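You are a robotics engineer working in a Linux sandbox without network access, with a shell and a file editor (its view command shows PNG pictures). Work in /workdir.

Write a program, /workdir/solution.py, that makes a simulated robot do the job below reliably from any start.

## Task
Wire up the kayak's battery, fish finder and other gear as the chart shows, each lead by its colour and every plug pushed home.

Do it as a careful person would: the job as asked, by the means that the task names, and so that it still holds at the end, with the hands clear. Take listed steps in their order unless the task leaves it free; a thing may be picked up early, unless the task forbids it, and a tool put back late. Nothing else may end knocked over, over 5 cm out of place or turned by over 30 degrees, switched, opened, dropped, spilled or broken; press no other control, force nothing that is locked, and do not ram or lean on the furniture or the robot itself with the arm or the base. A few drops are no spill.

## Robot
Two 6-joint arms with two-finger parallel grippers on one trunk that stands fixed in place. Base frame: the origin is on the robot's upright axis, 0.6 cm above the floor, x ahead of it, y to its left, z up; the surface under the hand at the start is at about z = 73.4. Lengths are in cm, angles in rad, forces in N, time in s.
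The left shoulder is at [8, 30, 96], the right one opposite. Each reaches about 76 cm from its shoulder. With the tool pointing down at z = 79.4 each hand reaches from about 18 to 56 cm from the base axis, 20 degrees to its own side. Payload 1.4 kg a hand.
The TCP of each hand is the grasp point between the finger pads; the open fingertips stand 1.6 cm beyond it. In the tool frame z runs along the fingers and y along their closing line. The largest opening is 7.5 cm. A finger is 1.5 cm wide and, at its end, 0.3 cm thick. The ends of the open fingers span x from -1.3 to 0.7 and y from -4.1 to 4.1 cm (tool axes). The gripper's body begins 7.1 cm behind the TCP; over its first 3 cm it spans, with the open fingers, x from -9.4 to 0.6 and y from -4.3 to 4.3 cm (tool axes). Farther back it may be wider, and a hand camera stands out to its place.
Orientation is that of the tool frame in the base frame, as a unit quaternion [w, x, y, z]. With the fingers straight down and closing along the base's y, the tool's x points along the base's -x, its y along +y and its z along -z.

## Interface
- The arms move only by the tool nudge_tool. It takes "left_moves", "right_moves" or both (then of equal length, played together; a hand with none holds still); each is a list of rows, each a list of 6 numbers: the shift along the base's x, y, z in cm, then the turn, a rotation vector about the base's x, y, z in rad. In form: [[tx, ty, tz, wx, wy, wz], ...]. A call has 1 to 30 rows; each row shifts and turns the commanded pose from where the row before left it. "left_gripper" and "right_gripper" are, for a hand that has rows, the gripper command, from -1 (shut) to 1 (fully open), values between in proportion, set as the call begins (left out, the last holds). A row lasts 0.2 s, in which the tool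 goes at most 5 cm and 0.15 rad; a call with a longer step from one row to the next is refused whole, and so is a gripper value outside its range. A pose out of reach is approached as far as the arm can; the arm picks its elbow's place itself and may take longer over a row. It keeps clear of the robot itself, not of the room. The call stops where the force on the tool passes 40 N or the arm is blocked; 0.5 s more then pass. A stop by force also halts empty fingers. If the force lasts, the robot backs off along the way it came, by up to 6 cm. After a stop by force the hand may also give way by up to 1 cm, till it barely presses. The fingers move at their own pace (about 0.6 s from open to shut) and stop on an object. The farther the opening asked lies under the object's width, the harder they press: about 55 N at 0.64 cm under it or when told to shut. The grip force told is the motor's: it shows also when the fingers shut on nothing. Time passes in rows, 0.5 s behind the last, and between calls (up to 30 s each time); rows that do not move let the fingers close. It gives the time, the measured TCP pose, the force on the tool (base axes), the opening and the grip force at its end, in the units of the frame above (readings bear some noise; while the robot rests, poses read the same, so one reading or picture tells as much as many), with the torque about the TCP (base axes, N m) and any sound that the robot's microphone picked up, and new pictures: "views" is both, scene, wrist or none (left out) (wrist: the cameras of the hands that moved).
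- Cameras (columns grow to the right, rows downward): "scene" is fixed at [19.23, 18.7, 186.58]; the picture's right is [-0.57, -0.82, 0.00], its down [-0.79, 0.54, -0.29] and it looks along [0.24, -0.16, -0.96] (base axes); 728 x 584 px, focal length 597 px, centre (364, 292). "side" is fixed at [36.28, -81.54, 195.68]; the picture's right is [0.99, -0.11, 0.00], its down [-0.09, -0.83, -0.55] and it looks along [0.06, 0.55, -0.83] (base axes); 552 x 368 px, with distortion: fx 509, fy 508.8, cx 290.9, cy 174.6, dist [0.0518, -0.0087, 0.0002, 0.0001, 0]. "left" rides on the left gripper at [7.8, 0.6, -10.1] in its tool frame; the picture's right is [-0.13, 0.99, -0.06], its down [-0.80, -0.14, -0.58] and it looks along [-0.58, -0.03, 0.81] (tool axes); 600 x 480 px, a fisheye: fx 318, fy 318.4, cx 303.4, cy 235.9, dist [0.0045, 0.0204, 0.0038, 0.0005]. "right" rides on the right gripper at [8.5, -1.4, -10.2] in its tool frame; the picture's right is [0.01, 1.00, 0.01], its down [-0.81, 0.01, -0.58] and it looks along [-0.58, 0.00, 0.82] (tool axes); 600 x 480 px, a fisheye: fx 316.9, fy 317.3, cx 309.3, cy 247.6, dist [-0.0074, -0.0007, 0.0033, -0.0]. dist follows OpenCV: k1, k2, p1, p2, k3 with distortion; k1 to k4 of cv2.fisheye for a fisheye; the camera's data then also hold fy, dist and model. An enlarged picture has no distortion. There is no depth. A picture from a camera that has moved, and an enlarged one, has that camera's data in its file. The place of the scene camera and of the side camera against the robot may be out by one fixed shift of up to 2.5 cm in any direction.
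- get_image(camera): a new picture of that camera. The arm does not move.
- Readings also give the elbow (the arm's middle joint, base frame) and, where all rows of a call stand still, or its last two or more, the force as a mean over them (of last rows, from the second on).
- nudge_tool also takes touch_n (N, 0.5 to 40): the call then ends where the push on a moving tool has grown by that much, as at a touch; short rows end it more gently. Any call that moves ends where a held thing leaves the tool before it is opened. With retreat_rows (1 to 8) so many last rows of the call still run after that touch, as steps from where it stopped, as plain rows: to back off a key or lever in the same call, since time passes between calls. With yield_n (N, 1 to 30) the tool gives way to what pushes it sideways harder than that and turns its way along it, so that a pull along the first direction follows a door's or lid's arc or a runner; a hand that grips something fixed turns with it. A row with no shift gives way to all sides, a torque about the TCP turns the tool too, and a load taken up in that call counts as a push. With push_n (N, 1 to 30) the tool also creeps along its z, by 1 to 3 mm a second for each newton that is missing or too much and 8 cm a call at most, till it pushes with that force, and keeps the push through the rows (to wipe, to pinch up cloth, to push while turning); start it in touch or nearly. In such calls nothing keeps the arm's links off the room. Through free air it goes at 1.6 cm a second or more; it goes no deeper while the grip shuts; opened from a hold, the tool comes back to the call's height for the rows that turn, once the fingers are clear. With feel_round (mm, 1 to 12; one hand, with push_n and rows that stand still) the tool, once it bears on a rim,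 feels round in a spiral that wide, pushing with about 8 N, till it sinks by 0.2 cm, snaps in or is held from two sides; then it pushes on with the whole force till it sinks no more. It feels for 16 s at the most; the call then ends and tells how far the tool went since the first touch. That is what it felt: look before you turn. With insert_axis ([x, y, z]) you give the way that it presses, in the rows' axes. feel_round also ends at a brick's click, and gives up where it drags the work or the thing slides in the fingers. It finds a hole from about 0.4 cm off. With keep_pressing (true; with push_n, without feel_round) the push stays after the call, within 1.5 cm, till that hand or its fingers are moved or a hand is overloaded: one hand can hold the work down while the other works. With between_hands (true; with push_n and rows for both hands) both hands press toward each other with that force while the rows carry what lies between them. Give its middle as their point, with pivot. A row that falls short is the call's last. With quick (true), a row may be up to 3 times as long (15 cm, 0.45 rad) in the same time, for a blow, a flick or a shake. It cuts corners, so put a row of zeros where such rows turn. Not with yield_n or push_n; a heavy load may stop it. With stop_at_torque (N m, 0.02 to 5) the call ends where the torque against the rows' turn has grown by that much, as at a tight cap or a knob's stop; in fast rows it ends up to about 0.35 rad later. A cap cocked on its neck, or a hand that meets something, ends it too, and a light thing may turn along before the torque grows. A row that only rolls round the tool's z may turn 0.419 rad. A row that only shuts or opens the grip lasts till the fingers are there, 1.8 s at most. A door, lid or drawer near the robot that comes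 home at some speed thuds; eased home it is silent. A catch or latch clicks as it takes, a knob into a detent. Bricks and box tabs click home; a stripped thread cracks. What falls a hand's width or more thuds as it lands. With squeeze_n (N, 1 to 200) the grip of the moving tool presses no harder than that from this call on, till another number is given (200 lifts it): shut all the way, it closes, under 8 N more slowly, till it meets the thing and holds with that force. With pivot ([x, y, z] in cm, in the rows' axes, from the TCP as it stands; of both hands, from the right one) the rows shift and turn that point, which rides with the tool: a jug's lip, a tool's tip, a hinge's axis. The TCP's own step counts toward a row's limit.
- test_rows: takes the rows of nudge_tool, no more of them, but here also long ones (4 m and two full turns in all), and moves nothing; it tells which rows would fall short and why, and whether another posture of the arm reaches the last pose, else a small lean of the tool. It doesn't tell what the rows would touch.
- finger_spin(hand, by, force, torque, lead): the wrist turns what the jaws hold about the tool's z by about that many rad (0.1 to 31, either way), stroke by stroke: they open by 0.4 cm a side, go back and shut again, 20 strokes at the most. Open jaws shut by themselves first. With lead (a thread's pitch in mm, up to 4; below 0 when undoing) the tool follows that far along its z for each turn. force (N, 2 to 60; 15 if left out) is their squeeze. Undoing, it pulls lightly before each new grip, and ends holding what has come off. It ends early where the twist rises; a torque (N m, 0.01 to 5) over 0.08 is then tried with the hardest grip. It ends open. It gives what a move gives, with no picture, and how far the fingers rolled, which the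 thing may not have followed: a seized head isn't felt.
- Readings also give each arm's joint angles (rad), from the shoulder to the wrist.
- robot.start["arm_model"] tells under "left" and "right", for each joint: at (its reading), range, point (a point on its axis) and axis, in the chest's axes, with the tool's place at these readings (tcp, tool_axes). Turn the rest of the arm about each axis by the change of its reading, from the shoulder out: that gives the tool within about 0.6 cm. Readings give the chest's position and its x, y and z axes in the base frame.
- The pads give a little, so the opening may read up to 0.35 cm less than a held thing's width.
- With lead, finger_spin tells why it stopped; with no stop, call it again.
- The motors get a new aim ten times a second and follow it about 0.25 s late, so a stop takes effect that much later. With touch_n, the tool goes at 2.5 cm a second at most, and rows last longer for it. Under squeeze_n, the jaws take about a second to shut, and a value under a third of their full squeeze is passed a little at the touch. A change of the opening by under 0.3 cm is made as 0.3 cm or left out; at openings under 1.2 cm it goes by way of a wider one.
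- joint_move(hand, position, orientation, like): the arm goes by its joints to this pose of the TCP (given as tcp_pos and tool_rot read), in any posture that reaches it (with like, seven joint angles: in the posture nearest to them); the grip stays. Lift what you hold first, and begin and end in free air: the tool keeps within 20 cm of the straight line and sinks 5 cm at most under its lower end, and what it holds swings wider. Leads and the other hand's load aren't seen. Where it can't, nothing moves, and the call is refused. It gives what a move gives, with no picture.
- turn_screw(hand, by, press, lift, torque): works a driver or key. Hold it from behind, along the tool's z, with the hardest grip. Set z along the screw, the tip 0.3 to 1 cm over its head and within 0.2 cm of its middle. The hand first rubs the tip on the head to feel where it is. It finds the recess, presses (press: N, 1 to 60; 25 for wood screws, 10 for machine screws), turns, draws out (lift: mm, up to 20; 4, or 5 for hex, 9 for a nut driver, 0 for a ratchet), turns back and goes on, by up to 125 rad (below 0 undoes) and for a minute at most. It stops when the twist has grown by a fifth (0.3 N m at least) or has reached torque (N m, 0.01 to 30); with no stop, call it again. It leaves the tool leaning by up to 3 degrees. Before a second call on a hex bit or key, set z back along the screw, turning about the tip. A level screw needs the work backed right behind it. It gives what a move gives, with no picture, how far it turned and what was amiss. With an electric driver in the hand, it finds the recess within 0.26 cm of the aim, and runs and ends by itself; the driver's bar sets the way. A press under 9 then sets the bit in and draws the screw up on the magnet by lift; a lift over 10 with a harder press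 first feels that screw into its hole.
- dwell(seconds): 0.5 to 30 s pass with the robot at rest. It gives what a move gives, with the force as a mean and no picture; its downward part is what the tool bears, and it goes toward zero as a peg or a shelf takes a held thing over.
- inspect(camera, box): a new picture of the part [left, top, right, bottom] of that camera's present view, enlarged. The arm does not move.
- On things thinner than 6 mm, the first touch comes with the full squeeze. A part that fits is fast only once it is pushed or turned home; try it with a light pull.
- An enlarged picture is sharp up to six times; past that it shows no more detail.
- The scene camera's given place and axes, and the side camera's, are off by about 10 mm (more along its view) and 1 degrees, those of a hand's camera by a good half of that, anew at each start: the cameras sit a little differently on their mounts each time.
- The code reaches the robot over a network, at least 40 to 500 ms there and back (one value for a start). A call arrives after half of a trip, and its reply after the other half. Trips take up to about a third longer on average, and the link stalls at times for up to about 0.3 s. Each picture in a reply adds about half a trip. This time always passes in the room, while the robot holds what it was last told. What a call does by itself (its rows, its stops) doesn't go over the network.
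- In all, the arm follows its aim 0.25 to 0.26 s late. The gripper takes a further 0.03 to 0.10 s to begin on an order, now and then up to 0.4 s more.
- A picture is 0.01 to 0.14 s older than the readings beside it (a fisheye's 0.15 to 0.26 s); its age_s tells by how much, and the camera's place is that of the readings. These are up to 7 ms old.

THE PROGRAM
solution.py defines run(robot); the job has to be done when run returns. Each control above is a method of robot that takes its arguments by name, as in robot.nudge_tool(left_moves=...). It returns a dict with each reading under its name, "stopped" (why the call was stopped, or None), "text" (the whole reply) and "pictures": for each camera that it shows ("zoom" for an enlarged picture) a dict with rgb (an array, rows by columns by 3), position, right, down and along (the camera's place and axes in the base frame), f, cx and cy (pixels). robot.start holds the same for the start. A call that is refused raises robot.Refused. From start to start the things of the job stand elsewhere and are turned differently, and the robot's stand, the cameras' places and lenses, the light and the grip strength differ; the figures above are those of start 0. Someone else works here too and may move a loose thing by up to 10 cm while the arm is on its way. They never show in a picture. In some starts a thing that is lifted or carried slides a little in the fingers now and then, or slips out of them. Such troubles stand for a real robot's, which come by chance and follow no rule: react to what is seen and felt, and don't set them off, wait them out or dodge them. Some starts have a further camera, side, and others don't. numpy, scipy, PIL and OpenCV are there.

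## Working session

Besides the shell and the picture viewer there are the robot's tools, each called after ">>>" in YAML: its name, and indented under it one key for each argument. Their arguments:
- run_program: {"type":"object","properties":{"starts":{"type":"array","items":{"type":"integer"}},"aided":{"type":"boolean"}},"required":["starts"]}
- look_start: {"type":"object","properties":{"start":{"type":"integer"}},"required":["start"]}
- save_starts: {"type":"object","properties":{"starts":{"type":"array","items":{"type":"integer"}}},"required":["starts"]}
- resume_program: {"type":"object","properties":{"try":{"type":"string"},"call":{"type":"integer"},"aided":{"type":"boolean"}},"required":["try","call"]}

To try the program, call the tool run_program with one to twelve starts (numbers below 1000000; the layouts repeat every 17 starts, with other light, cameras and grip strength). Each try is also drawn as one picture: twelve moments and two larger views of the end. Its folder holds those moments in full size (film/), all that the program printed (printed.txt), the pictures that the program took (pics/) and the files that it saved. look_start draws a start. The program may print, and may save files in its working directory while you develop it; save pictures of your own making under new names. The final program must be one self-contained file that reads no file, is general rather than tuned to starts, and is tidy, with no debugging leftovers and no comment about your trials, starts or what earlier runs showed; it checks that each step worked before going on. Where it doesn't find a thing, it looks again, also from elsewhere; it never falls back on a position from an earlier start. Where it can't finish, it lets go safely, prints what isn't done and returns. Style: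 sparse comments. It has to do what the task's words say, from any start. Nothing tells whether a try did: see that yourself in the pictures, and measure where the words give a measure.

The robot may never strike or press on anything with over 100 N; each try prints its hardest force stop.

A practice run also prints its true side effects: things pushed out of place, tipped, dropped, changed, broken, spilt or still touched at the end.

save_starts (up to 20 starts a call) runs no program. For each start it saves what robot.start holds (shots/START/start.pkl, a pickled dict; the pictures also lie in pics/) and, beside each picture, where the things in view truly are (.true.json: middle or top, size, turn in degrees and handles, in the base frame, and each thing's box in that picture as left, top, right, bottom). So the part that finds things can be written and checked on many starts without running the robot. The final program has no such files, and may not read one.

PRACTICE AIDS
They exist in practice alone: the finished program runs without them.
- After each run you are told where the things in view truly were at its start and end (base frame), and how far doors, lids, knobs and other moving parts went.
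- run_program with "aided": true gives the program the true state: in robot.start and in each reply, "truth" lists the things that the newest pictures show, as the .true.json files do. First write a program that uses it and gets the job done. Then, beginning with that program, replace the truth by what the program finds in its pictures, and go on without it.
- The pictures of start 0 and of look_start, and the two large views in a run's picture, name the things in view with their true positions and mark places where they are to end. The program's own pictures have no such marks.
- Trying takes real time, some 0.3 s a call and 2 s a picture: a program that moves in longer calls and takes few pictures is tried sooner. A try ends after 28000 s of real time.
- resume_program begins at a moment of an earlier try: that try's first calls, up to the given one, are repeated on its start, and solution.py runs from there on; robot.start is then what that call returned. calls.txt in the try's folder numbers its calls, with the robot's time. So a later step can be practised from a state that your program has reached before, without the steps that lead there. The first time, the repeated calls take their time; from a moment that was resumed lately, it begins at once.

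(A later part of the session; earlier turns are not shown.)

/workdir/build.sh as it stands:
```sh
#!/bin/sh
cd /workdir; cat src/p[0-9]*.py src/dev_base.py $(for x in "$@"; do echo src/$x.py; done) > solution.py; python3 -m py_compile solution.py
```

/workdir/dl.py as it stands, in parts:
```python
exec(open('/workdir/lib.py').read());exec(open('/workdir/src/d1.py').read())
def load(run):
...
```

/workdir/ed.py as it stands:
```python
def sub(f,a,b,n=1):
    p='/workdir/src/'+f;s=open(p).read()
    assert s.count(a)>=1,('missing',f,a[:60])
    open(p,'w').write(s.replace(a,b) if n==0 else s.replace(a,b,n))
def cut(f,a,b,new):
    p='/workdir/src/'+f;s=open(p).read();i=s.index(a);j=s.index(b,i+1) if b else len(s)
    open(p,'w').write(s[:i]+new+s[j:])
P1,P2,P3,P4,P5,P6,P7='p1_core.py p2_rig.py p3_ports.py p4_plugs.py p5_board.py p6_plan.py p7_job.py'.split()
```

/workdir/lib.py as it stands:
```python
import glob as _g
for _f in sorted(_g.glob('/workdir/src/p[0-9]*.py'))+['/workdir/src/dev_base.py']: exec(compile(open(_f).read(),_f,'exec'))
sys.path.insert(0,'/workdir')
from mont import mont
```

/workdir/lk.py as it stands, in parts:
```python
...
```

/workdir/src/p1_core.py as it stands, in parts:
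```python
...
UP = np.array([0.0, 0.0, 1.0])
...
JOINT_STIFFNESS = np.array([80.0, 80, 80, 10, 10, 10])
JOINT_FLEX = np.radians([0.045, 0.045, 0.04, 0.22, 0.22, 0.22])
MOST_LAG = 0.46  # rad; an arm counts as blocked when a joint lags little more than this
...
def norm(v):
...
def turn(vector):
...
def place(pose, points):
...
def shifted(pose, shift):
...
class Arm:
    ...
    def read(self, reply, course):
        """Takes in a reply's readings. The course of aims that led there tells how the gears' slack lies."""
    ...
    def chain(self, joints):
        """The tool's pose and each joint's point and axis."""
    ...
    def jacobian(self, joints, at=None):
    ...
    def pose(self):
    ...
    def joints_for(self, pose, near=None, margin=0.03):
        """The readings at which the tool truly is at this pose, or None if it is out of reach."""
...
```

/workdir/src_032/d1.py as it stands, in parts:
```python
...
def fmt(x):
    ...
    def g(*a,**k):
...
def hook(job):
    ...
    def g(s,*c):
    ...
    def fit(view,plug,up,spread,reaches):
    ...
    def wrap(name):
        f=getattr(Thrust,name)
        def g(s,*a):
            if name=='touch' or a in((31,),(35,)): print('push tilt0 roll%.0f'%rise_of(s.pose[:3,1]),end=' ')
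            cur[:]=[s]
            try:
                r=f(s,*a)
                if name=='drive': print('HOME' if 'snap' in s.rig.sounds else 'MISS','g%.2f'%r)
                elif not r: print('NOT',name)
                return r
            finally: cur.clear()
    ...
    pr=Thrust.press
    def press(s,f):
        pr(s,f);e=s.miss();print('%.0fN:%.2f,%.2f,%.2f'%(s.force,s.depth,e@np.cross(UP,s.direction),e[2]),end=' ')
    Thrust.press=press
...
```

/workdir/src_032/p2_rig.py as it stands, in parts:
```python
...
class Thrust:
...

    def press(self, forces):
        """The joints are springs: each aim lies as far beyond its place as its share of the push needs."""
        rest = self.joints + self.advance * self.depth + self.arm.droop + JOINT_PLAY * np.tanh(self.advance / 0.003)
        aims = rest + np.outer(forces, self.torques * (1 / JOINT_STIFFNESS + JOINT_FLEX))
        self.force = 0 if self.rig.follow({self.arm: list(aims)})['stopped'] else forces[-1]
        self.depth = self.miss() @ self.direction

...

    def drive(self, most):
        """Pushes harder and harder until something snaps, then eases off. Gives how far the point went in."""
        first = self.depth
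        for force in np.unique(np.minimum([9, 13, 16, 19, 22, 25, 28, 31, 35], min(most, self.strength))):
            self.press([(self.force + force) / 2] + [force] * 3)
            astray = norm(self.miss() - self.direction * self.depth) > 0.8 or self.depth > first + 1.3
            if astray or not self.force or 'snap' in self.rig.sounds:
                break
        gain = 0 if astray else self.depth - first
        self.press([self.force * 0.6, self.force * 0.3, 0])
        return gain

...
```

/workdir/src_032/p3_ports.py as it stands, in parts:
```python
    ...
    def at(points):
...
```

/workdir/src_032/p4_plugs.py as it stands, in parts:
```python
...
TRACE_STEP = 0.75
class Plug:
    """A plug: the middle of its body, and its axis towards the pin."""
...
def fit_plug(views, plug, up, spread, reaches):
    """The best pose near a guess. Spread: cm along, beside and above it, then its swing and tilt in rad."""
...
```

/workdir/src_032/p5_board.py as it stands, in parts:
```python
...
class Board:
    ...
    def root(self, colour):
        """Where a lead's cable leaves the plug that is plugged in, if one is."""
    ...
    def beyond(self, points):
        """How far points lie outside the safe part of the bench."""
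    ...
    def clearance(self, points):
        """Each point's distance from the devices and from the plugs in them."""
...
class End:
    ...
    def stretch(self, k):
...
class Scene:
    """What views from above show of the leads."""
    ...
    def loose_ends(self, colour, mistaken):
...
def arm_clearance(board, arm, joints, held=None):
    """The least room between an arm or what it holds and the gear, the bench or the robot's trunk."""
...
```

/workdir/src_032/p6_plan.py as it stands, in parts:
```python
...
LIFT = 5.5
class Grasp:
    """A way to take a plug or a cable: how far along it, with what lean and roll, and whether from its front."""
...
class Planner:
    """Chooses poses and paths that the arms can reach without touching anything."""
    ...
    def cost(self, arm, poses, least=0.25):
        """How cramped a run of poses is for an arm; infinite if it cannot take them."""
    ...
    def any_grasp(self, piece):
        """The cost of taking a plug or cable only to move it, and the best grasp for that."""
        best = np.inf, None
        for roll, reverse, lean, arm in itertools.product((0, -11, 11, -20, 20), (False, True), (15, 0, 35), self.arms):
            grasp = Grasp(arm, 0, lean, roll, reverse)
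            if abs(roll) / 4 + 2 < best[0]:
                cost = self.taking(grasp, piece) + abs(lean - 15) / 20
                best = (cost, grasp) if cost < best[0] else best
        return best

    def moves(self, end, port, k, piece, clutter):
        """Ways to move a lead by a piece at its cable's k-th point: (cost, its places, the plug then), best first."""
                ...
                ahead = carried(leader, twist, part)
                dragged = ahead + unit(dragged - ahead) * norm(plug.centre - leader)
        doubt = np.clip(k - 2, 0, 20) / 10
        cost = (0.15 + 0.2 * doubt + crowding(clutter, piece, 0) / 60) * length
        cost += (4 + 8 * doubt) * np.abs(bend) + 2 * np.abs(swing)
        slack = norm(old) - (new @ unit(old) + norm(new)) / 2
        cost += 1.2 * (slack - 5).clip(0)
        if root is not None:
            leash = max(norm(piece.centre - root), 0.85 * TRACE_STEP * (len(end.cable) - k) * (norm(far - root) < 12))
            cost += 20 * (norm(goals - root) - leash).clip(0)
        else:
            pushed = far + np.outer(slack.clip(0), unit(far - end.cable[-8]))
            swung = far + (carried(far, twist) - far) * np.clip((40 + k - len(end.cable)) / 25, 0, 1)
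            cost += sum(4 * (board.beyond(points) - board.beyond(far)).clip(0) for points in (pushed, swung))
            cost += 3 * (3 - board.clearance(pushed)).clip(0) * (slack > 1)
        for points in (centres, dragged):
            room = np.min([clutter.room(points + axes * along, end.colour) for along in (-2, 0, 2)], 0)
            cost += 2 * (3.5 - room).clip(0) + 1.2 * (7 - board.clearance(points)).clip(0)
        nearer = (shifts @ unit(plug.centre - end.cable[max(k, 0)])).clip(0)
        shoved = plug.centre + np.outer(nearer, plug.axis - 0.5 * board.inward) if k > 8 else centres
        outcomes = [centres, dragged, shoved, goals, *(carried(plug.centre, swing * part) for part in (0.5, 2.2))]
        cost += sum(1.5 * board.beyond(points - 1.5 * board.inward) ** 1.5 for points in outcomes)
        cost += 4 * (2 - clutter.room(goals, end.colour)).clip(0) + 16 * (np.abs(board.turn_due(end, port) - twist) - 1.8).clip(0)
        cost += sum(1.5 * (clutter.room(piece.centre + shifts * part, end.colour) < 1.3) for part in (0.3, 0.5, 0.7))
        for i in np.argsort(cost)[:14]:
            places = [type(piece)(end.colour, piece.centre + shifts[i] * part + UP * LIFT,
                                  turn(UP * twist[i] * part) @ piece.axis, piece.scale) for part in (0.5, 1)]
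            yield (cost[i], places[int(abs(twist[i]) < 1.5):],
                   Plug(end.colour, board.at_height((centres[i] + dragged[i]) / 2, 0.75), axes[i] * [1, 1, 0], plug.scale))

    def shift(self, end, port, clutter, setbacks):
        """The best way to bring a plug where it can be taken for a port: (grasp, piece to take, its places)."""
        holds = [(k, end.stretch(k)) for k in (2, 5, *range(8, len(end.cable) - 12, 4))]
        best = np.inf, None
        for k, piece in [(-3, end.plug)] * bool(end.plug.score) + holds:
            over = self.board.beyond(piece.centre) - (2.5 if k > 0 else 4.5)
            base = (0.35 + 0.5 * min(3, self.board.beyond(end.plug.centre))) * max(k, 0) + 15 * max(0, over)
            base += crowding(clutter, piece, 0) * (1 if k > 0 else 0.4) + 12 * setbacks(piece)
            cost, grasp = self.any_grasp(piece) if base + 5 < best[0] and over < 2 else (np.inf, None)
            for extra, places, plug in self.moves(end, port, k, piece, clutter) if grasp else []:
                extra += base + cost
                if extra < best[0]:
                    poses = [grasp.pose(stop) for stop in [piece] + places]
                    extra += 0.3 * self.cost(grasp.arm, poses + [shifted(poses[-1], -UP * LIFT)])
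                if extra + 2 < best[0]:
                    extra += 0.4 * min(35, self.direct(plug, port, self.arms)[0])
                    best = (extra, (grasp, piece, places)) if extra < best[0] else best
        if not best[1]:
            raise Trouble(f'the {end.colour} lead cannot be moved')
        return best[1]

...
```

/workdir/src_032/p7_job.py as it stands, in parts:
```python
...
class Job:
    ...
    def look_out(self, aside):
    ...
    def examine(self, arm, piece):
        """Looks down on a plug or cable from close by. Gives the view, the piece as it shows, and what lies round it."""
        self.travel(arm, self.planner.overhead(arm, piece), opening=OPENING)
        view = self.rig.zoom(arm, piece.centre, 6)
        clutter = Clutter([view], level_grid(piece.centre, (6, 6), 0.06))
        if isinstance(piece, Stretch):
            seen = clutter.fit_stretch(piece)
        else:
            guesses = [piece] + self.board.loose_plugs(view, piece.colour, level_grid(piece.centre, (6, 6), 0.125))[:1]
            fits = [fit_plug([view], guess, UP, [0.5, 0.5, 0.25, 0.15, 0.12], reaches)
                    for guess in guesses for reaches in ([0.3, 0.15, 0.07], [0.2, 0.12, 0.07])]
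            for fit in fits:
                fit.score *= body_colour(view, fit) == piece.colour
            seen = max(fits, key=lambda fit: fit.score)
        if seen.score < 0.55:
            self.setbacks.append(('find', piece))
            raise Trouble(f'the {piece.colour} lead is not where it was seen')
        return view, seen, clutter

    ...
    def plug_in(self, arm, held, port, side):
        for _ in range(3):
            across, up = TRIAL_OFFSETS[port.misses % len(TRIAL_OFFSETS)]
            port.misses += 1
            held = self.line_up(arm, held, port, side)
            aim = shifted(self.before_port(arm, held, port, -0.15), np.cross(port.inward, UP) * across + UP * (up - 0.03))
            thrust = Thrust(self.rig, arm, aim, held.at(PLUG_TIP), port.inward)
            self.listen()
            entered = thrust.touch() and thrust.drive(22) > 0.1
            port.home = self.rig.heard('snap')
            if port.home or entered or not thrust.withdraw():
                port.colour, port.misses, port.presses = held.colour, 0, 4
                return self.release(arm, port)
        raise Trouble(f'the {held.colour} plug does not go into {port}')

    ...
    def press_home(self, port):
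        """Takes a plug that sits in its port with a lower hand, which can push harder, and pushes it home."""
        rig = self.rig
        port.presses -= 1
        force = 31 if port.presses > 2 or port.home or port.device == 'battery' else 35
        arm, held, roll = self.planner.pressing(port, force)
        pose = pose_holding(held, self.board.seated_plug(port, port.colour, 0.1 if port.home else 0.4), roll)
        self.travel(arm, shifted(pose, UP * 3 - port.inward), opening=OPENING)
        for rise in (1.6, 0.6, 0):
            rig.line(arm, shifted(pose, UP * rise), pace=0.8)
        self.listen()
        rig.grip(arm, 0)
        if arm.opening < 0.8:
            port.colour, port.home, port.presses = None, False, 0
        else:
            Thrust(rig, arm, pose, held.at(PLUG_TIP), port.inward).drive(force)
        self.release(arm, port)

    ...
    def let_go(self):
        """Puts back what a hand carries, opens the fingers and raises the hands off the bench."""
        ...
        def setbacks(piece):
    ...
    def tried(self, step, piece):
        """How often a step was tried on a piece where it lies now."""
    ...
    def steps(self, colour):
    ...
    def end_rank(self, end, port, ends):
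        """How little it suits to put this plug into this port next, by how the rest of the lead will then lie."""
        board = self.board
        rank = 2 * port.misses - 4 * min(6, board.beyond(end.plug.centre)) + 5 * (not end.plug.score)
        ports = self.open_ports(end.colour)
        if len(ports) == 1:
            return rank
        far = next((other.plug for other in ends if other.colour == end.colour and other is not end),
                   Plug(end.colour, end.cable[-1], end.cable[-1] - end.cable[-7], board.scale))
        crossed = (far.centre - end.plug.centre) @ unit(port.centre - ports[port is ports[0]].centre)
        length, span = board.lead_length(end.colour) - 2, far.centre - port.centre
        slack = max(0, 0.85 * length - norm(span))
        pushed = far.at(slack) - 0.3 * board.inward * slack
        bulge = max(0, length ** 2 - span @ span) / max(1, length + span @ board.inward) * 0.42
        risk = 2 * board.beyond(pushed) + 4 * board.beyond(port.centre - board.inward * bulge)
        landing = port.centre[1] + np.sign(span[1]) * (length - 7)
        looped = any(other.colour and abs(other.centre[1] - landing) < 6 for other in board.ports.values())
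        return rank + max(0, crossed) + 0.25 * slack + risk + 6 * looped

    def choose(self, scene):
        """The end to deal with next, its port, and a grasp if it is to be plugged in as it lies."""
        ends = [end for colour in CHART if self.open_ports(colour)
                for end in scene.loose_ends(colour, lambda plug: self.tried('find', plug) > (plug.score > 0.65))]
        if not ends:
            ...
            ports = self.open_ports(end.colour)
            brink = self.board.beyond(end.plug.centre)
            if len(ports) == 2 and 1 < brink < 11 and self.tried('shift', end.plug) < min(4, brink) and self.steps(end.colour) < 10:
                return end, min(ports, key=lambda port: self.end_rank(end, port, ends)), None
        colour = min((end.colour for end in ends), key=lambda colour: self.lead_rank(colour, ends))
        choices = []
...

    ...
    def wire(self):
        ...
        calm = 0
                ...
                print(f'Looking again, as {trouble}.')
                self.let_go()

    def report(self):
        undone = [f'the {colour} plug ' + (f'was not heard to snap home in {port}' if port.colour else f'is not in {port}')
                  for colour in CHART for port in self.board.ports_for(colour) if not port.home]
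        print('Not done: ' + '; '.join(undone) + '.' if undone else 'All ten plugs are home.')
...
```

View /workdir/tmp/lk.png

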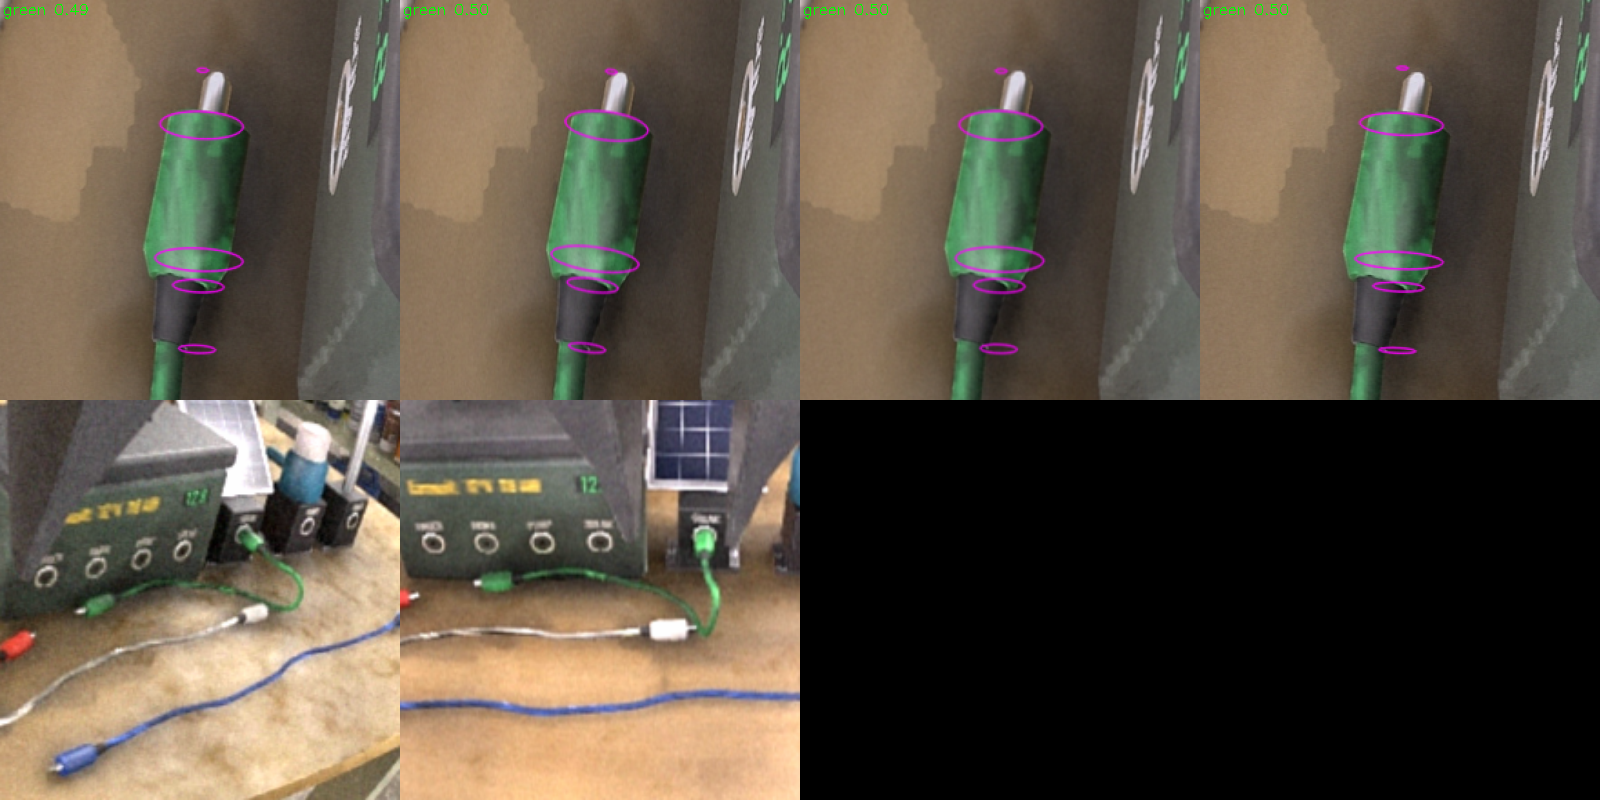

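```bash
cd /workdir && python3 lg.py '032_start86' | cut -c1-150 | sed -n 9,20p; grep -n -B3 -A9 "^\[305\]" runs/032_start86/printed.txt | cut -c1-300;  python3 lg.py '032_start84' | cut -c1-150 | sed -n 12,26p
```

```text
154 R b(34,-41)y-105 l42 liv.PUM h0.06 r42 MISS 22N d0.28 g0.27
184 PRESS HOME 25N d0.52 g0.52
199 L b(38,3)y56 l42 bat.PUM h-0.25 r42 HOME 22N d0.75 g0.82
230 L w(47,22)y66 l45 bat.LIG h-0.48 r45 HOME 16N d0.87 g0.64
259 SH w(45,-36)y-102 by rl0r0 >(42,-36) t11
276 R w(43,-36)y-86 r7 l42 r12 ste.LIG h0.04 r42 MISS 22N d0.15 g0.24
305 PRESS MISS 29N d0.14 g0.14
322 PRESS MISS 29N d0.03 g0.03
339 PRESS MISS 29N d-0.09 g-0.09
356 PRESS HOME 29N d0.46 g0.46
373 L r(40,7)y-98 l48 bat.FIN h0.15 r45 HOME 19N d0.82 g0.81
403 L r(51,40)y70 l42 fis.POW h0.09 r39 HOME 22N d0.90 g0.74
108-[281] take G(r l42 r12) w[ 42.8 -36.3  74.5] y-86 r7 s0.88 -> w[-0.18  0.    1.85] y-180 r42 s0.79 w1.39
109-ring [0.   0.13] 1.0 held [-0.02  0.04] [288] line_up R w[-0.18  0.    1.85] y-180 r42 s0.79 stern light LIGHT -1.00 -> w[-0.21 -0.02  1.82] y180 r42 s1.27 
110-push tilt0 roll0 3N:-0.09,-0.01,-0.02 9N:0.07,0.00,-0.17 13N:0.06,-0.00,-0.16 16N:0.09,0.02,-0.15 19N:0.09,0.01,-0.14 22N:0.15,0.02,-0.12 0N:0.25,0.04,-0.06 MISS g0.24
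111:[305] pressing stern light LIGHT 31 -> (R w[-0.33  0.    1.68] y180 r58 s0.00 0) 
112-push tilt0 roll-0 9N:0.17,0.02,0.08 13N:0.14,0.04,0.06 16N:0.15,0.02,0.06 19N:0.12,0.01,0.08 22N:0.11,-0.04,0.05 25N:0.12,-0.03,0.04 28N:0.14,-0.03,0.00 29N:0.14,-0.03,0.02 0N:0.30,0.11,0.09 MISS g0.14
113-[322] pressing stern light LIGHT 35 -> (R w[-0.33  0.    1.68] y180 r58 s0.00 0) 
114-push tilt0 roll-0 9N:0.11,0.06,-0.01 13N:0.10,0.06,-0.05 16N:0.08,0.04,-0.01 19N:0.06,0.00,-0.04 22N:0.05,0.00,-0.06 25N:0.03,0.00,-0.06 28N:0.03,-0.03,-0.03 29N:0.03,-0.08,-0.06 0N:0.18,-0.08,0.04 MISS g0.03
115-[339] pressing stern light LIGHT 35 -> (R w[-0.33  0.    1.68] y180 r58 s0.00 0) 
116-push tilt0 roll-0 9N:0.00,0.00,0.02 13N:-0.02,-0.01,0.01 16N:-0.04,0.02,-0.02 19N:-0.04,-0.02,0.00 22N:-0.05,-0.03,0.01 25N:-0.05,-0.01,-0.02 28N:-0.09,-0.00,-0.01 29N:-0.09,-0.01,-0.03 0N:0.06,-0.01,0.05 MISS g-0.09
117-[356] pressing stern light LIGHT 35 -> (R w[-0.33  0.    1.68] y180 r58 s0.00 0) 
118-push tilt0 roll-0 9N:0.21,0.04,0.16 13N:0.21,0.00,0.13 16N:0.21,-0.05,0.15 19N:0.20,-0.05,0.12 22N:0.16,-0.05,0.09 25N:0.15,-0.04,0.05 28N:0.17,-0.03,0.09 heard: snap 29N:0.46,-0.02,0.19 0N:0.65,0.01,0.25 HOME g0.46
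119-[373] LOOK cpu91
120-   ends (r[39.5  7.6 75. ] y-93 r-3 s0.77 n44 r[51.2 37.6 75. ] y75 r-0 s0.61 n44)
248 SH b(33,-1)y76 by rl15r0 ~(31,-9)>(32,-4) t-4  # 262 force [([-3.6, -1.2, 9.5])]
267 R b(34,0)y72 l48 bat.PUM h-0.03 r49 s0.79 HOME 22N d0.75 g0.70
299 R w(22,-44)y-116 r6 l45 ! there is no clear way.
316 R w(32,14)y62 l48 bat.LIG h0.06 r46 MISS 22N d0.38 g0.46
348 PRESS HOME 25N d0.50 g0.50
363 R w(22,-52)y-127 l48 ! there is no clear way.
380 R w(22,-53)y-125 l45 ! there is no clear way.
397 SH w(22,-54)y-119 by rl15r0 >(25,-54) t9
413 R w(25,-54)y-110 l45 ste.LIG h0.09 r44 MISS 22N d0.35 g0.28
442 PRESS HOME 28N d0.51 g0.51
458 L r(49,34)y75 ! the red plug cannot be taken as it lies.
463 SH r(40,2)y-113 by rl15r-20rev >(35,2) t7 ! the fingers do not hold the red lead as they should.
477 SH r(40,2)y-116 by rl15r-20rev >(36,2) t7 ! the fingers do not hold the red lead as they should.
492 L r(49,35)y74 ! the red plug cannot be taken as it lies.
498 SH r(49,34)y72 by ll15r0 >(47,36) t7
```

```bash
cd /workdir && cat > tmp/g.py <<'EOF'
import re,glob,collections
H=collections.Counter()
for d in sorted(glob.glob('runs/028*')+glob.glob('runs/03[12]*')):
    L=open(d+'/printed.txt').read().split('\n');seq=[];last=None
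    for l,n in zip(L,L[1:]):
        if 'LOOK' in l:
            if len(seq)>1: print(d[5:],last,' | '.join(seq))
            seq=[]
        m=re.search(r'pressing (.*) (\d+) -> \((.) .* r(\d+) s0.00 (-?\d+)',l)
        if n.startswith('push'):
            s=re.findall(r'(\d+)N:(\S+)',n)
            if not s: continue
            f=max(s,key=lambda x:int(x[0]))
            if 'HOME' in n: H[int(f[0])]+=1
            if m: last=m[1][:9];seq.append('%s l%s r%s %sN %s%s'%(m[3],m[4],m[5],f[0],f[1].replace('0.','.'),' H'*('HOME' in n)))
print(sorted(H.items()))
EOF
python3 tmp/g.py; cat > tmp/g2.py <<'EOF'
exec(open('dl.py').read())
r=[r for r in load('032_start87') if r[0]=='fit'][0]
for d in (-.3,-.15,0,.15,.3):
    p=r[-1];p=Plug(p.colour,p.centre,turn(UP*d)@p.axis,p.scale)
    print(fmt(fit_plug(r[2],p,UP,[.3,.3,.25,.05,.1],[.12,.07])))
EOF
python3 tmp/g2.py
```

```text
028_start60 livewell  R l58 r-15 30N .15,-.22,-.04 | R l49 r-42 16N .17,-.09,.03 H
028_start70 fish find L l62 r15 31N .23,-.13,-.11 | L l62 r30 28N .34,-.16,-.42 H
028_start70 transduce L l58 r-30 30N .01,.19,-.32 | L l58 r-30 30N -.25,.03,-.56 | L l58 r-30 28N -.14,.09,-.40 H
031_start74 fish find L l62 r15 30N -.21,-.31,-.41 | L l62 r30 16N -.54,.03,-.83 | L l62 r30 9N 1.81,-1.03,1.74 | L l62 r30 9N 1.82,-1.04,2.03
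031_start74 fish find L l62 r15 30N .12,-.26,-.31 | L l62 r30 19N -.24,-.00,-.59 H
031_start79 battery S R l62 r0 31N .13,-.57,-.13 | R l62 r0 31N .11,-.54,-.05 | R l62 r0 31N .53,-.57,.03 | R l62 r0 28N .55,-.50,.08 H
032_start100 fish find R l62 r0 31N .39,-.27,-.41 | R l62 r0 22N .23,-.33,-.82
032_start72 livewell  R l58 r-15 31N .16,-.19,-.09 | R l58 r-30 22N -.06,-.17,-.09 H
032_start82 battery S R l62 r0 29N .09,-.16,-.23 | R l62 r0 25N -.13,-.12,-.48 H
032_start82 fish find L l62 r0 30N .10,.27,-.19 | L l62 r30 22N .20,-.03,-.22 H
032_start86 stern lig R l58 r0 29N .14,-.03,.02 | R l58 r0 29N .03,-.08,-.06 | R l58 r0 29N -.09,-.01,-.03 | R l58 r0 29N .46,-.02,.19 H
032_start87 fish find L l62 r15 31N .15,.02,-.22 | L l62 r30 28N .23,-.09,-.17 H
032_start89 battery F L l62 r15 30N .06,.10,-.23 | L l62 r15 30N .32,.06,-.07 H
032_start94 battery S R l62 r0 31N .29,-.53,-.15 | R l62 r0 31N .24,-.54,-.32 | R l62 r0 19N .56,-.35,-.18 H
[(13, 21), (16, 69), (19, 84), (22, 99), (25, 32), (28, 33), (29, 2), (30, 2), (31, 4)]
g[ 47.3 -11.4  74.8] y96 r-4 s0.73
g[ 47.2 -11.4  74.8] y96 r-3 s0.73
g[ 47.3 -11.4  74.8] y106 r-3 s0.50
g[ 47.3 -11.3  74.7] y107 r-2 s0.50
g[ 47.1 -11.4  74.8] y112 r-5 s0.45
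```

```bash
cd /workdir && cat > tmp/e.py <<'EOF'
from ed import *
sub(P2,'''    def press(self, forces):''','''    def press(self, forces, sway=0):''')
sub(P2,'''        aims = rest + np.outer(forces, self.torques * (1 / JOINT_STIFFNESS + JOINT_FLEX))
''','''        aims = rest + sway + np.outer(forces, self.torques * (1 / JOINT_STIFFNESS + JOINT_FLEX))
        aims = aims.clip(self.arm.joints - MOST_LAG - 0.02, self.arm.joints + MOST_LAG + 0.02)
''')
sub(P2,'''    def drive(self, most):''','''    def rock(self):
        """Rocks the hand a little about the point while it pushes, which frees a plug that binds."""
        slope = self.arm.jacobian(self.joints, place(self.arm.chain(self.joints)[0], self.point))
        swing, tilt = np.linalg.solve(slope, np.c_[np.zeros((2, 3)), [UP, np.cross(UP, self.direction)]].T).T
        for phases in np.linspace(0.05, 1, 20).reshape(5, 4):
            if self.force and 'snap' not in self.rig.sounds:
                circle = 0.05 * np.tanh(3 * np.sin(np.pi * phases)) * np.exp(3j * np.pi * phases)
                self.press([self.force] * 4, np.outer(circle.real, swing) + np.outer(circle.imag, tilt))

    def drive(self, most, rocking=False):''')
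sub(P2,'''        gain = 0 if astray else self.depth - first
''','''        if rocking and not astray:
            self.rock()
        gain = 0 if astray else self.depth - first
''')
sub(P7,"port.inward).drive(force)","port.inward).drive(force, rocking=not port.home)")
sub(P7,"held.colour, 0, 4","held.colour, 0, 6")
sub(P7,"port.presses > 2 or","port.presses > 4 or")
sub(P7,'''            fits = [fit_plug([view], guess, UP, [0.5, 0.5, 0.25, 0.15, 0.12], reaches)
                    for guess in guesses for reaches in ([0.3, 0.15, 0.07], [0.2, 0.12, 0.07])]
''','''            fits = [fit_plug([view], guess, UP, [0.5, 0.5, 0.25, 0.15, 0.12], reaches)
                    for guess in guesses for reaches in ([0.3, 0.15, 0.07], [0.2, 0.12, 0.07])]
            best = max(fits, key=lambda fit: fit.score)
            guesses = [Plug(best.colour, best.centre, turn(UP * swing) @ best.axis, best.scale) for swing in (-0.2, 0.2)]
            fits += [fit_plug([view], guess, UP, [0.3, 0.3, 0.15, 0.06, 0.06], [0.12, 0.07])
                     for guess in guesses if best.score < 0.75]
''')
sub(P6,"*range(8, len(end.cable) - 12, 4))]","*range(8, len(end.cable) - 3, 4), len(end.cable) - 3)]")
sub(P6,'''(1 if k > 0 else 0.4) + 12 * setbacks(piece)
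''','''(1 if k > 0 else 0.4) + 12 * setbacks(piece)
            base += 25 * (k > max(5, len(end.cable) - 13))
''')
sub(P6,'''            leash = max(norm(piece.centre - root), 0.85 * TRACE_STEP * (len(end.cable) - k) * (norm(far - root) < 12))
''','''            rest = TRACE_STEP * (len(end.cable) - k) + max(0, norm(far - root) - 3)
            leash = max(norm(piece.centre - root), 0.85 * rest * (norm(far - root) < 12))
''')
sub(P7,'''        landing = port''','''        risk += 8 * np.clip(3 - board.clearance(far.at(np.array([0, slack / 2]))).min(), 0, 2)
        landing = port''')
s=open('src/d1.py').read()
s=s.replace("def g(s,*a):\n            if name=='touch'","def g(s,*a,**k):\n            if name=='touch'").replace("r=f(s,*a)\n                if name=='drive'","r=f(s,*a,**k)\n                if name=='drive'").replace("def press(s,f):\n        pr(s,f);","def press(s,f,*w):\n        pr(s,f,*w);print('~'*len(w),end='');")
open('src/d1.py','w').write(s)
EOF
python3 - < tmp/e.py; cat src/e10.py; printf "RESUME='032_start86/S276.pkl'\nMOST_STEPS=4\n" > src/e10.py; ./build.sh d1 e10; python3 dec.py 032_start87:27,34,100,182,499,511 -k; ls runs/032_start94 runs/031_start79 | grep "^S[0-9][0-9].pkl"; python3 lg.py 028_start70 | cut -c1-100 | tail -12
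```

```text
RESUME='021_start34/S534.pkl'
MOST_STEPS=5
S27.pkl
S27.pkl
S44.pkl
399 PRESS MISS 31N d0.23 g0.23
416 PRESS HOME 28N d0.34 g0.34
432 L y(39,46)y87 l48 tra.SON h-0.04 r48 MISS 22N d0.50 g0.37
461 PRESS MISS 30N d0.01 g0.01
478 PRESS MISS 30N d-0.25 g-0.25
495 PRESS HOME 28N d-0.14 g-0.14
511 SH y(37,10)y-74 by ll15r0 ~(36,16)>(33,17) t-10 ! the yellow lead cannot be taken there.
516 SH y(37,10)y-75 by ll15r0 ~(36,18)>(34,20) t-9
532 L y(33,12)y-88 l48 fis.SON h0.24 r45 MISS 22N d0.61 g0.63
562 PRESS HOME 28N d-0.16 g-0.16
578
581 All ten plugs are home. DONE 10 cpu 127.903858134 real 1472.9798045158386
```

View /workdir/tmp/lk.png

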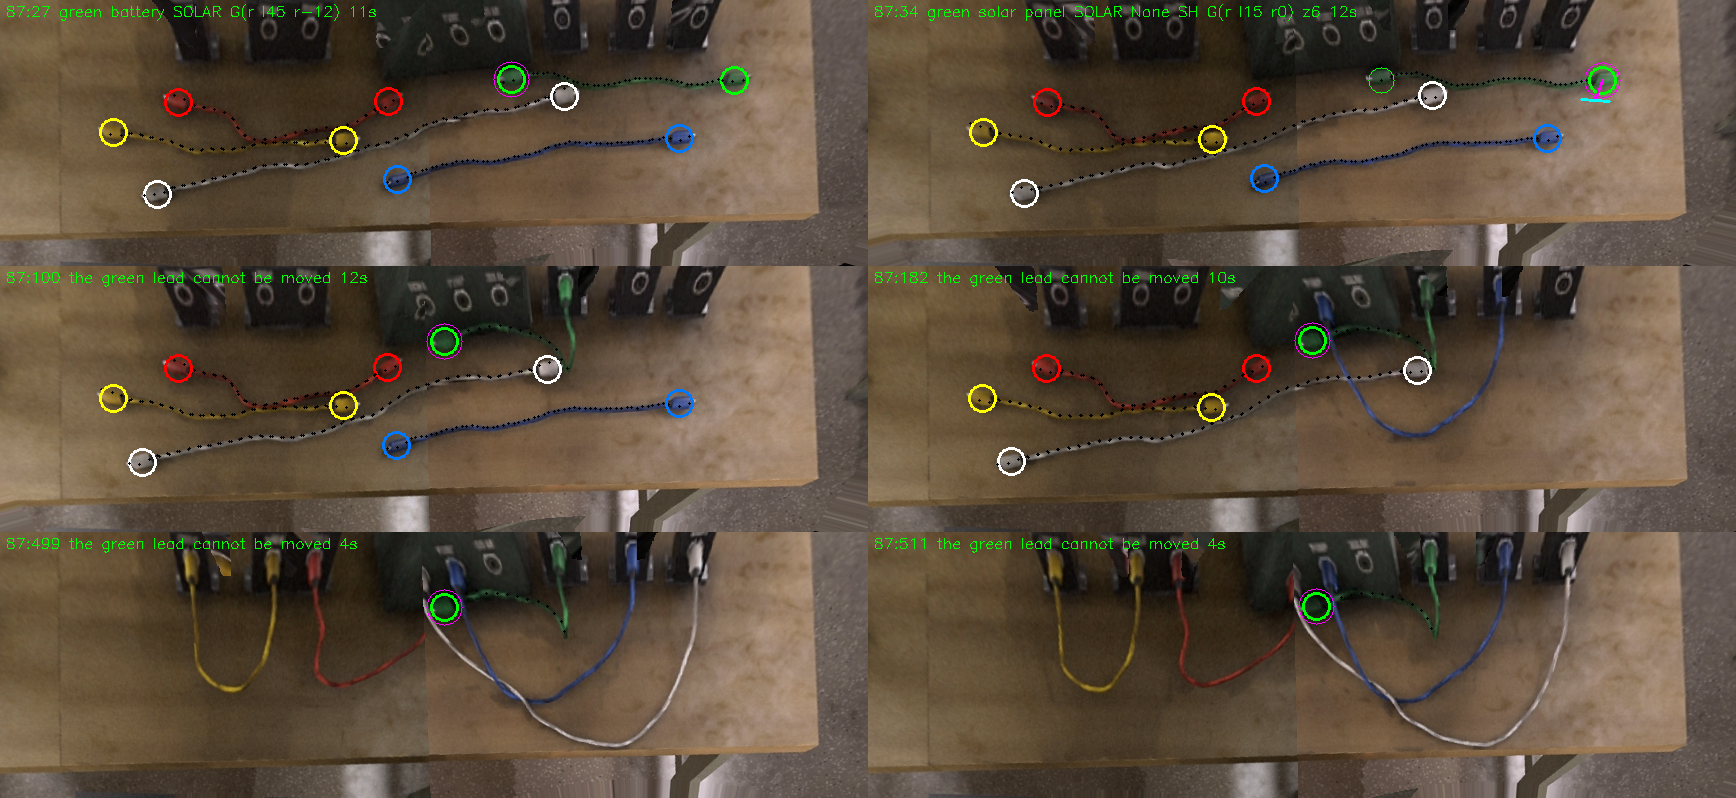

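>>> resume_program:
  try: "032_start86"
  call: 276

```text
start 86: the program ran to its end; ended at 859 s after 112 calls; force stops 0; side effects: none; picture: runs/033_start86/film.png
truly, at the start (base frame, cm): white lead middle [46.5, -6.8, 74.1]; white plug middle [47.5, 22.4, 74.6], turned -19.0 degrees; white plug middle [46.5, -35.9, 74.6], turned -4.0 degrees; blue lead middle [37.5, -20.6, 74.2]; blue plug middle [39.1, 0.0, 74.6], turned 108.0 degrees; blue plug middle [36.2, -41.2, 74.6], turned -58.0 degrees; yellow lead middle [54.7, 32.5, 74.2]; yellow plug middle [59.8, 48.3, 74.6], turned -56.0 degrees; yellow plug middle [49.6, 16.6, 74.6], turned -178.0 degrees; green lead middle [38.6, -24.4, 74.4]; green plug middle [41.0, -8.7, 74.6], turned -157.0 degrees; green plug middle [40.3, -40.4, 74.6], turned 16.0 degrees; red lead middle [45.4, 23.5, 74.2]; red plug middle [52.3, 38.1, 74.6], turned -141.0 degrees; red plug middle [40.8, 7.7, 74.6], turned 8.0 degrees; kayak battery middle [60.5, 3.0, 83.0], turned -111.0 degrees
truly, at the end (base frame, cm): white lead middle [40.7, -10.7, 75.7]; white plug middle [53.5, 8.3, 78.4], turned -9.0 degrees; white plug middle [49.5, -33.3, 78.5], turned 74.0 degrees; blue lead middle [43.6, -9.8, 77.0]; blue plug middle [51.7, 3.6, 78.4], turned -27.0 degrees; blue plug middle [50.2, -25.3, 78.4], turned 109.0 degrees; yellow lead middle [54.7, 32.5, 74.2]; yellow plug middle [59.8, 48.3, 74.6], turned -56.0 degrees; yellow plug middle [49.6, 16.6, 74.6], turned -178.0 degrees; green lead middle [42.9, -6.7, 77.8]; green plug middle [50.0, -1.0, 78.4], turned 29.0 degrees; green plug middle [51.1, -15.9, 78.5], turned 46.0 degrees; red lead middle [46.2, 19.8, 77.4]; red plug middle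 [54.0, 21.2, 78.5], turned 125.0 degrees; red plug middle [55.4, 13.0, 78.4], turned 115.0 degrees; kayak battery middle [60.5, 3.0, 83.0], turned -111.0 degrees
```

```bash
cd /workdir && grep -A1 "pressing" runs/033_start86/printed.txt | cut -c1-420; cat > tmp/g.py <<'EOF'
exec(open('dl.py').read())
run='032_start87';r=[r for r in load(run) if r[0]=='look' and r[1]==103][0]
D=pickle.load(open('runs/%s/S100.pkl'%run,'rb'));b=D['job']['board'];P=Planner(b,D['arms']);sc=Scene(b,r[2])
e=sc.loose_ends('green',lambda p:0)[0];print(fmt(e),b.clearance(e.plug.centre),b.root('green'))
for k in range(2,len(e.cable)-2,2):
    s=e.stretch(k);print(k,fmt(s),b.clearance(s.centre).round(1),fmt(P.any_grasp(s)))
s=e.stretch(len(e.cable)-3)
for arm in D['arms']:
  for rev in (0,1):
    for lean in (-15,0,15,35,48):
        o=[]
        for roll in (-30,-20,0,20,30):
            j=arm.joints_for(Grasp(arm,0,lean,roll,rev).pose(s));o.append(None if j is None else round(float(arm_clearance(b,arm,j)),1))
        print(arm.name,rev,lean,o)
EOF
python3 tmp/g.py
```

```text
[309] pressing stern light LIGHT 31 -> (R w[-0.33 -0.    1.68] y180 r58 s0.00 0) 
push tilt0 roll-0 9N:-0.18,0.04,-0.15 13N:-0.20,0.01,-0.14 16N:-0.22,0.06,-0.16 19N:-0.23,0.04,-0.16 22N:-0.25,0.01,-0.18 25N:-0.26,-0.07,-0.16 heard: snap 28N:0.16,-0.06,-0.09 0N:0.29,0.02,-0.01 HOME g0.16
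g[47.2 -1.7 75. ] y106 r0 s0.67 n25 0.7659627735970702 [ 47.12 -18.72  78.29]
2 g~[48.8 -5.1 74.5] y107 r0 s0.00 -0.2 (inf None)
4 g~[49.1 -6.6 74.5] y100 r0 s0.00 -0.3 (inf None)
6 g~[49.4 -8.1 74.5] y97 r0 s0.00 -0.3 (inf None)
8 g~[49.5 -9.6 74.5] y87 r0 s0.00 -0.3 (inf None)
10 g~[ 49.2 -11.   74.5] y78 r0 s0.00 -0.0 (inf None)
12 g~[ 48.9 -12.5  74.5] y75 r0 s0.00 0.5 (inf None)
14 g~[ 48.4 -13.9  74.5] y70 r0 s0.00 1.1 (inf None)
16 g~[ 47.8 -15.3  74.5] y63 r0 s0.00 2.1 (inf None)
18 g~[ 47.1 -16.6  74.5] y54 r0 s0.00 3.2 (inf None)
20 g~[ 46.1 -17.7  74.5] y39 r0 s0.00 2.9 (inf None)
22 g~[ 44.7 -18.4  74.5] y29 r0 s0.00 3.3 (9.44 G(r l35 r-20))
left 0 -15 [None, None, None, None, None]
left 0 0 [-2.4, None, None, None, None]
left 0 15 [-0.7, -0.6, None, None, None]
left 0 35 [0.7, 0.5, None, None, None]
left 0 48 [0.6, None, None, None, None]
left 1 -15 [None, None, None, 0.6, 1.1]
left 1 0 [None, None, None, -1.3, -1.7]
left 1 15 [None, None, None, None, -4.1]
left 1 35 [None, None, None, None, -5.8]
left 1 48 [None, None, None, None, None]
right 0 -15 [-4.4, -3.8, -3.9, None, None]
right 0 0 [-2.4, -2.3, -4.0, -5.8, -3.4]
right 0 15 [-0.6, -0.6, -1.9, -3.7, -1.9]
right 0 35 [0.7, 0.5, 0.1, -0.6, -0.6]
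right 0 48 [0.9, 0.7, 0.2, 0.4, 0.4]
right 1 -15 [None, None, None, None, None]
right 1 0 [None, None, None, None, None]
right 1 15 [None, None, None, None, None]
right 1 35 [None, None, None, None, None]
right 1 48 [None, None, None, None, None]
```

```bash
cd /workdir && cat > tmp/e.py <<'EOF'
from ed import *
sub(P6,"(False, True), (15, 0, 35), self.arms)","(False, True), (15, 0, 35, 46), self.arms)")
sub(P6,"abs(lean - 15) / 20\n","abs(lean - 15) / 20 + 3 * (lean > 40)\n")
sub(P6,"np.argsort(cost)[:14]","np.argsort(cost)[:200]")
sub(P6,'''            for extra, places, plug in self.moves(end, port, k, piece, clutter) if grasp else []:
                extra += base + cost
                if extra < best[0]:
                    poses = [grasp.pose(stop) for stop in [piece] + places]
                    extra += 0.3 * self.cost(grasp.arm, poses + [shifted(poses[-1], -UP * LIFT)])
''','''            for rank, (extra, places, plug) in enumerate(self.moves(end, port, k, piece, clutter) if grasp else []):
                extra += base + cost
                if extra >= best[0] or rank >= 14 and best[1]:
                    break
                poses = [grasp.pose(stop) for stop in [piece] + places]
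                extra += 0.3 * self.cost(grasp.arm, poses + [shifted(poses[-1], -UP * LIFT)])
''')
EOF
python3 - < tmp/e.py; printf "RESUME='032_start87/S100.pkl'\nMOST_STEPS=6\n" > src/e10.py; ./build.sh d1 e10
```

```text
(no output)
```

>>> resume_program:
  try: "032_start87"
  call: 100

```text
start 87: the program ran to its end; ended at 376 s after 77 calls; force stops 0; side effects: green lead is still touched; picture: runs/034_start87/film.png
truly, at the start (base frame, cm): white lead middle [37.1, 11.4, 74.7]; white plug middle [29.2, 40.4, 75.1], turned -1.0 degrees; white plug middle [45.0, -17.6, 75.1], turned 3.0 degrees; blue lead middle [36.7, -14.0, 74.7]; blue plug middle [32.2, 6.0, 75.1], turned 168.0 degrees; blue plug middle [39.5, -34.4, 75.1], turned 154.0 degrees; yellow lead middle [36.8, 30.5, 74.7]; yellow plug middle [37.9, 46.9, 75.1], turned -18.0 degrees; yellow plug middle [37.7, 14.0, 75.1], turned -148.0 degrees; green lead middle [47.7, -26.2, 74.7]; green plug middle [47.5, -10.2, 75.1], turned -23.0 degrees; green plug middle [48.3, -42.1, 75.1], turned 14.0 degrees; red lead middle [39.7, 22.8, 74.9]; red plug middle [42.5, 37.8, 75.1], turned -118.0 degrees; red plug middle [43.4, 7.8, 75.1], turned 27.0 degrees; kayak battery middle [54.9, -1.2, 83.1], turned -81.0 degrees
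truly, at the end (base frame, cm): white lead middle [36.5, 13.6, 74.7]; white plug middle [28.8, 42.5, 75.1], turned 42.0 degrees; white plug middle [42.9, -15.4, 75.1], turned -1.0 degrees; blue lead middle [36.7, -14.0, 74.7]; blue plug middle [32.2, 6.0, 75.1], turned 168.0 degrees; blue plug middle [39.5, -34.4, 75.1], turned 154.0 degrees; yellow lead middle [36.8, 30.5, 74.7]; yellow plug middle [37.9, 46.9, 75.1], turned -14.0 degrees; yellow plug middle [37.7, 14.0, 75.1], turned -155.0 degrees; green lead middle [40.3, -10.7, 78.7]; green plug middle [39.5, 2.5, 76.0], turned -89.0 degrees; green plug middle [49.8, -17.7, 78.7], turned 160.0 degrees; red lead middle [39.9, 22.8, 74.8]; red plug middle [42.5, 38.0, 75.1], turned -104.0 degrees; red plug middle [43.1, 7.5, 75.1], turned -130.0 degrees; kayak battery middle [54.9, -1.2, 83.1], turned -81.0 degrees
```

```bash
cd /workdir && python3 lg.py '034*'; python3 lk.py 034_start87:
```

```text
== 034_start87
100 SH g(47,-2)y98 by rl46r0 ~(45,-18)>(46,-21) t-69 ! the fingers do not hold the green lead as they should.
114 ! the green lead cannot be moved.
117 SH g(47,-2)y88 by rl35r0 ~(44,-19)>(45,-22) t-84  # 127 force [([-7.5, -0.8, 16.1])] ! the fingers do not get down beside the green lead.  # 128 force [([-8. , 0.7, 15. ])]
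129 SH g(47,-1)y88 by rl35r0 ~(44,-19)>(45,-22) t-86  # 139 force [([-4.4, -1.6, 10.9])]  # 140 force [([-5.5, -1.9, 13.2])] ! the fingers do not get down beside the green lead.  # 141 force [([-4.5, -1.8, 11.9])]
142 SH g(46,1)y122? by rl35r-20 ~(46,-9)>(44,3) t-10
159 SH g(45,7)y107 by rl35r-20 ~(45,-1)>(39,-6) t11 Not done: the red plug is not in battery FINDER; the red plug is not in fish finder POWER; the white plug is not in battery LIGHT; the white plug is n DONE 1 cpu 51.743543063 rea
```

View /workdir/tmp/lk.png

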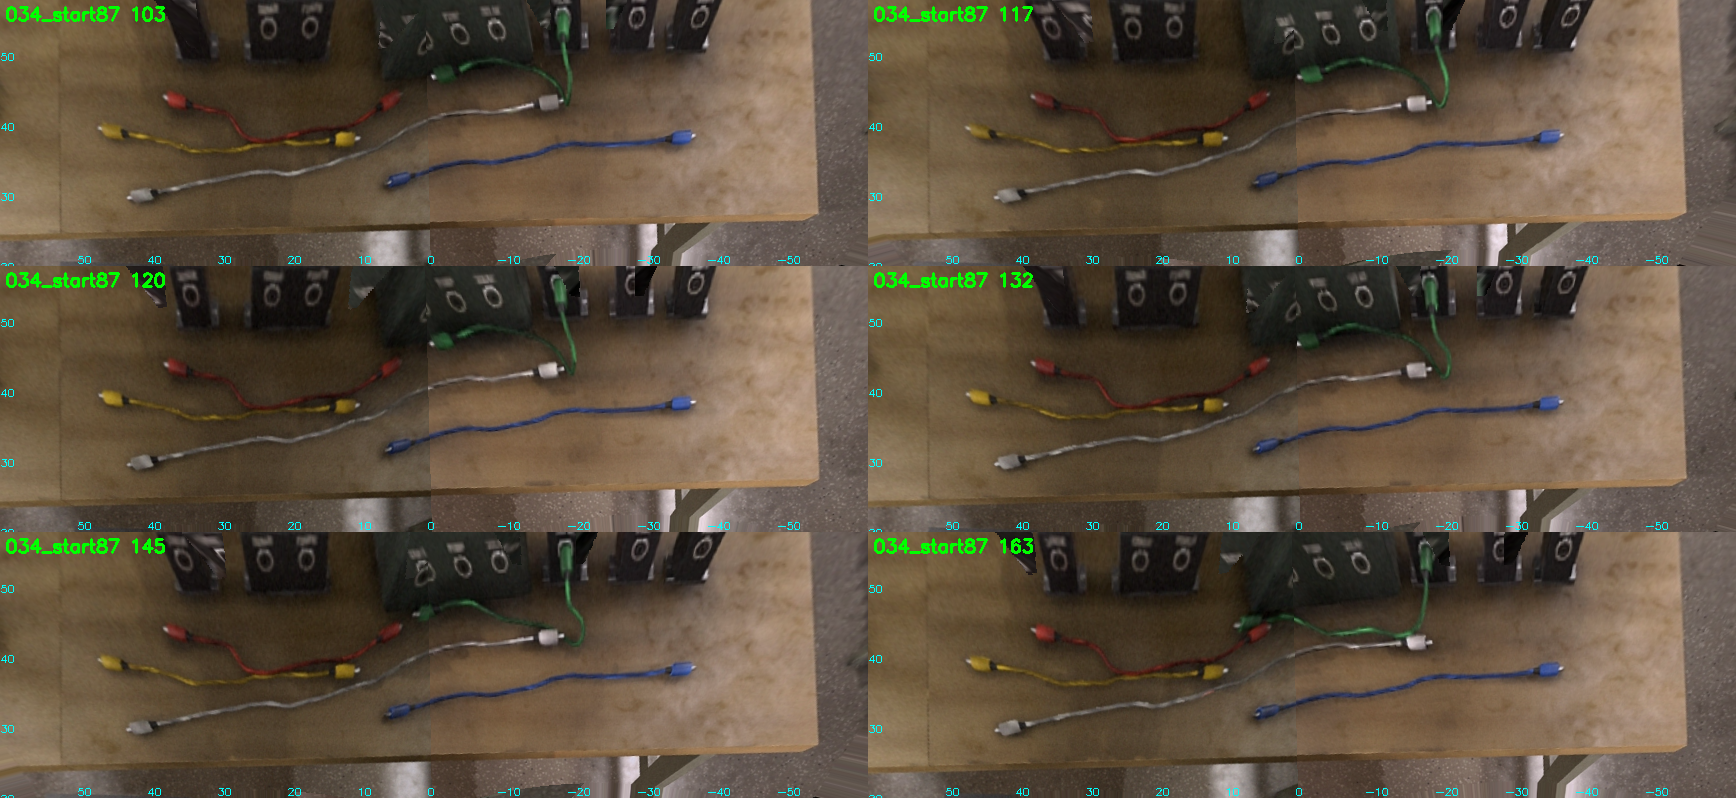

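```bash
cd /workdir && cat > tmp/e.py <<'EOF'
from ed import *
sub(P7,'''            brink = self.board.beyond(end.plug.centre)
            if len(ports) == 2 and 1 < brink < 11 and self.tried('shift', end.plug) < min(4, brink) and self.steps(end.colour) < 10:
''','''            if len(ports) == 2 and self.endangered(end):
''')
sub(P7,'''    def choose(self, scene):''','''    def endangered(self, end):
        """Whether an end lies so near the bench's edge or a device that it is worth moving before all else."""
        brink = self.board.beyond(end.plug.centre)
        tries = min(4, brink) if 1 < brink < 11 else 3 * (self.board.clearance(end.plug.centre) < 2.6)
        return self.tried('shift', end.plug) < tries and self.steps(end.colour) < 10

    def choose(self, scene):''')
sub(P7,'''                self.let_go()

    def report''','''                self.let_go()
        with suppress(Trouble):
            self.look_out(22)

    def report''')
EOF
python3 - < tmp/e.py; printf "RESUME='031_start79/S27.pkl'\nMOST_STEPS=3\n" > src/e10.py; ./build.sh d1 e10
```

```text
(no output)
```

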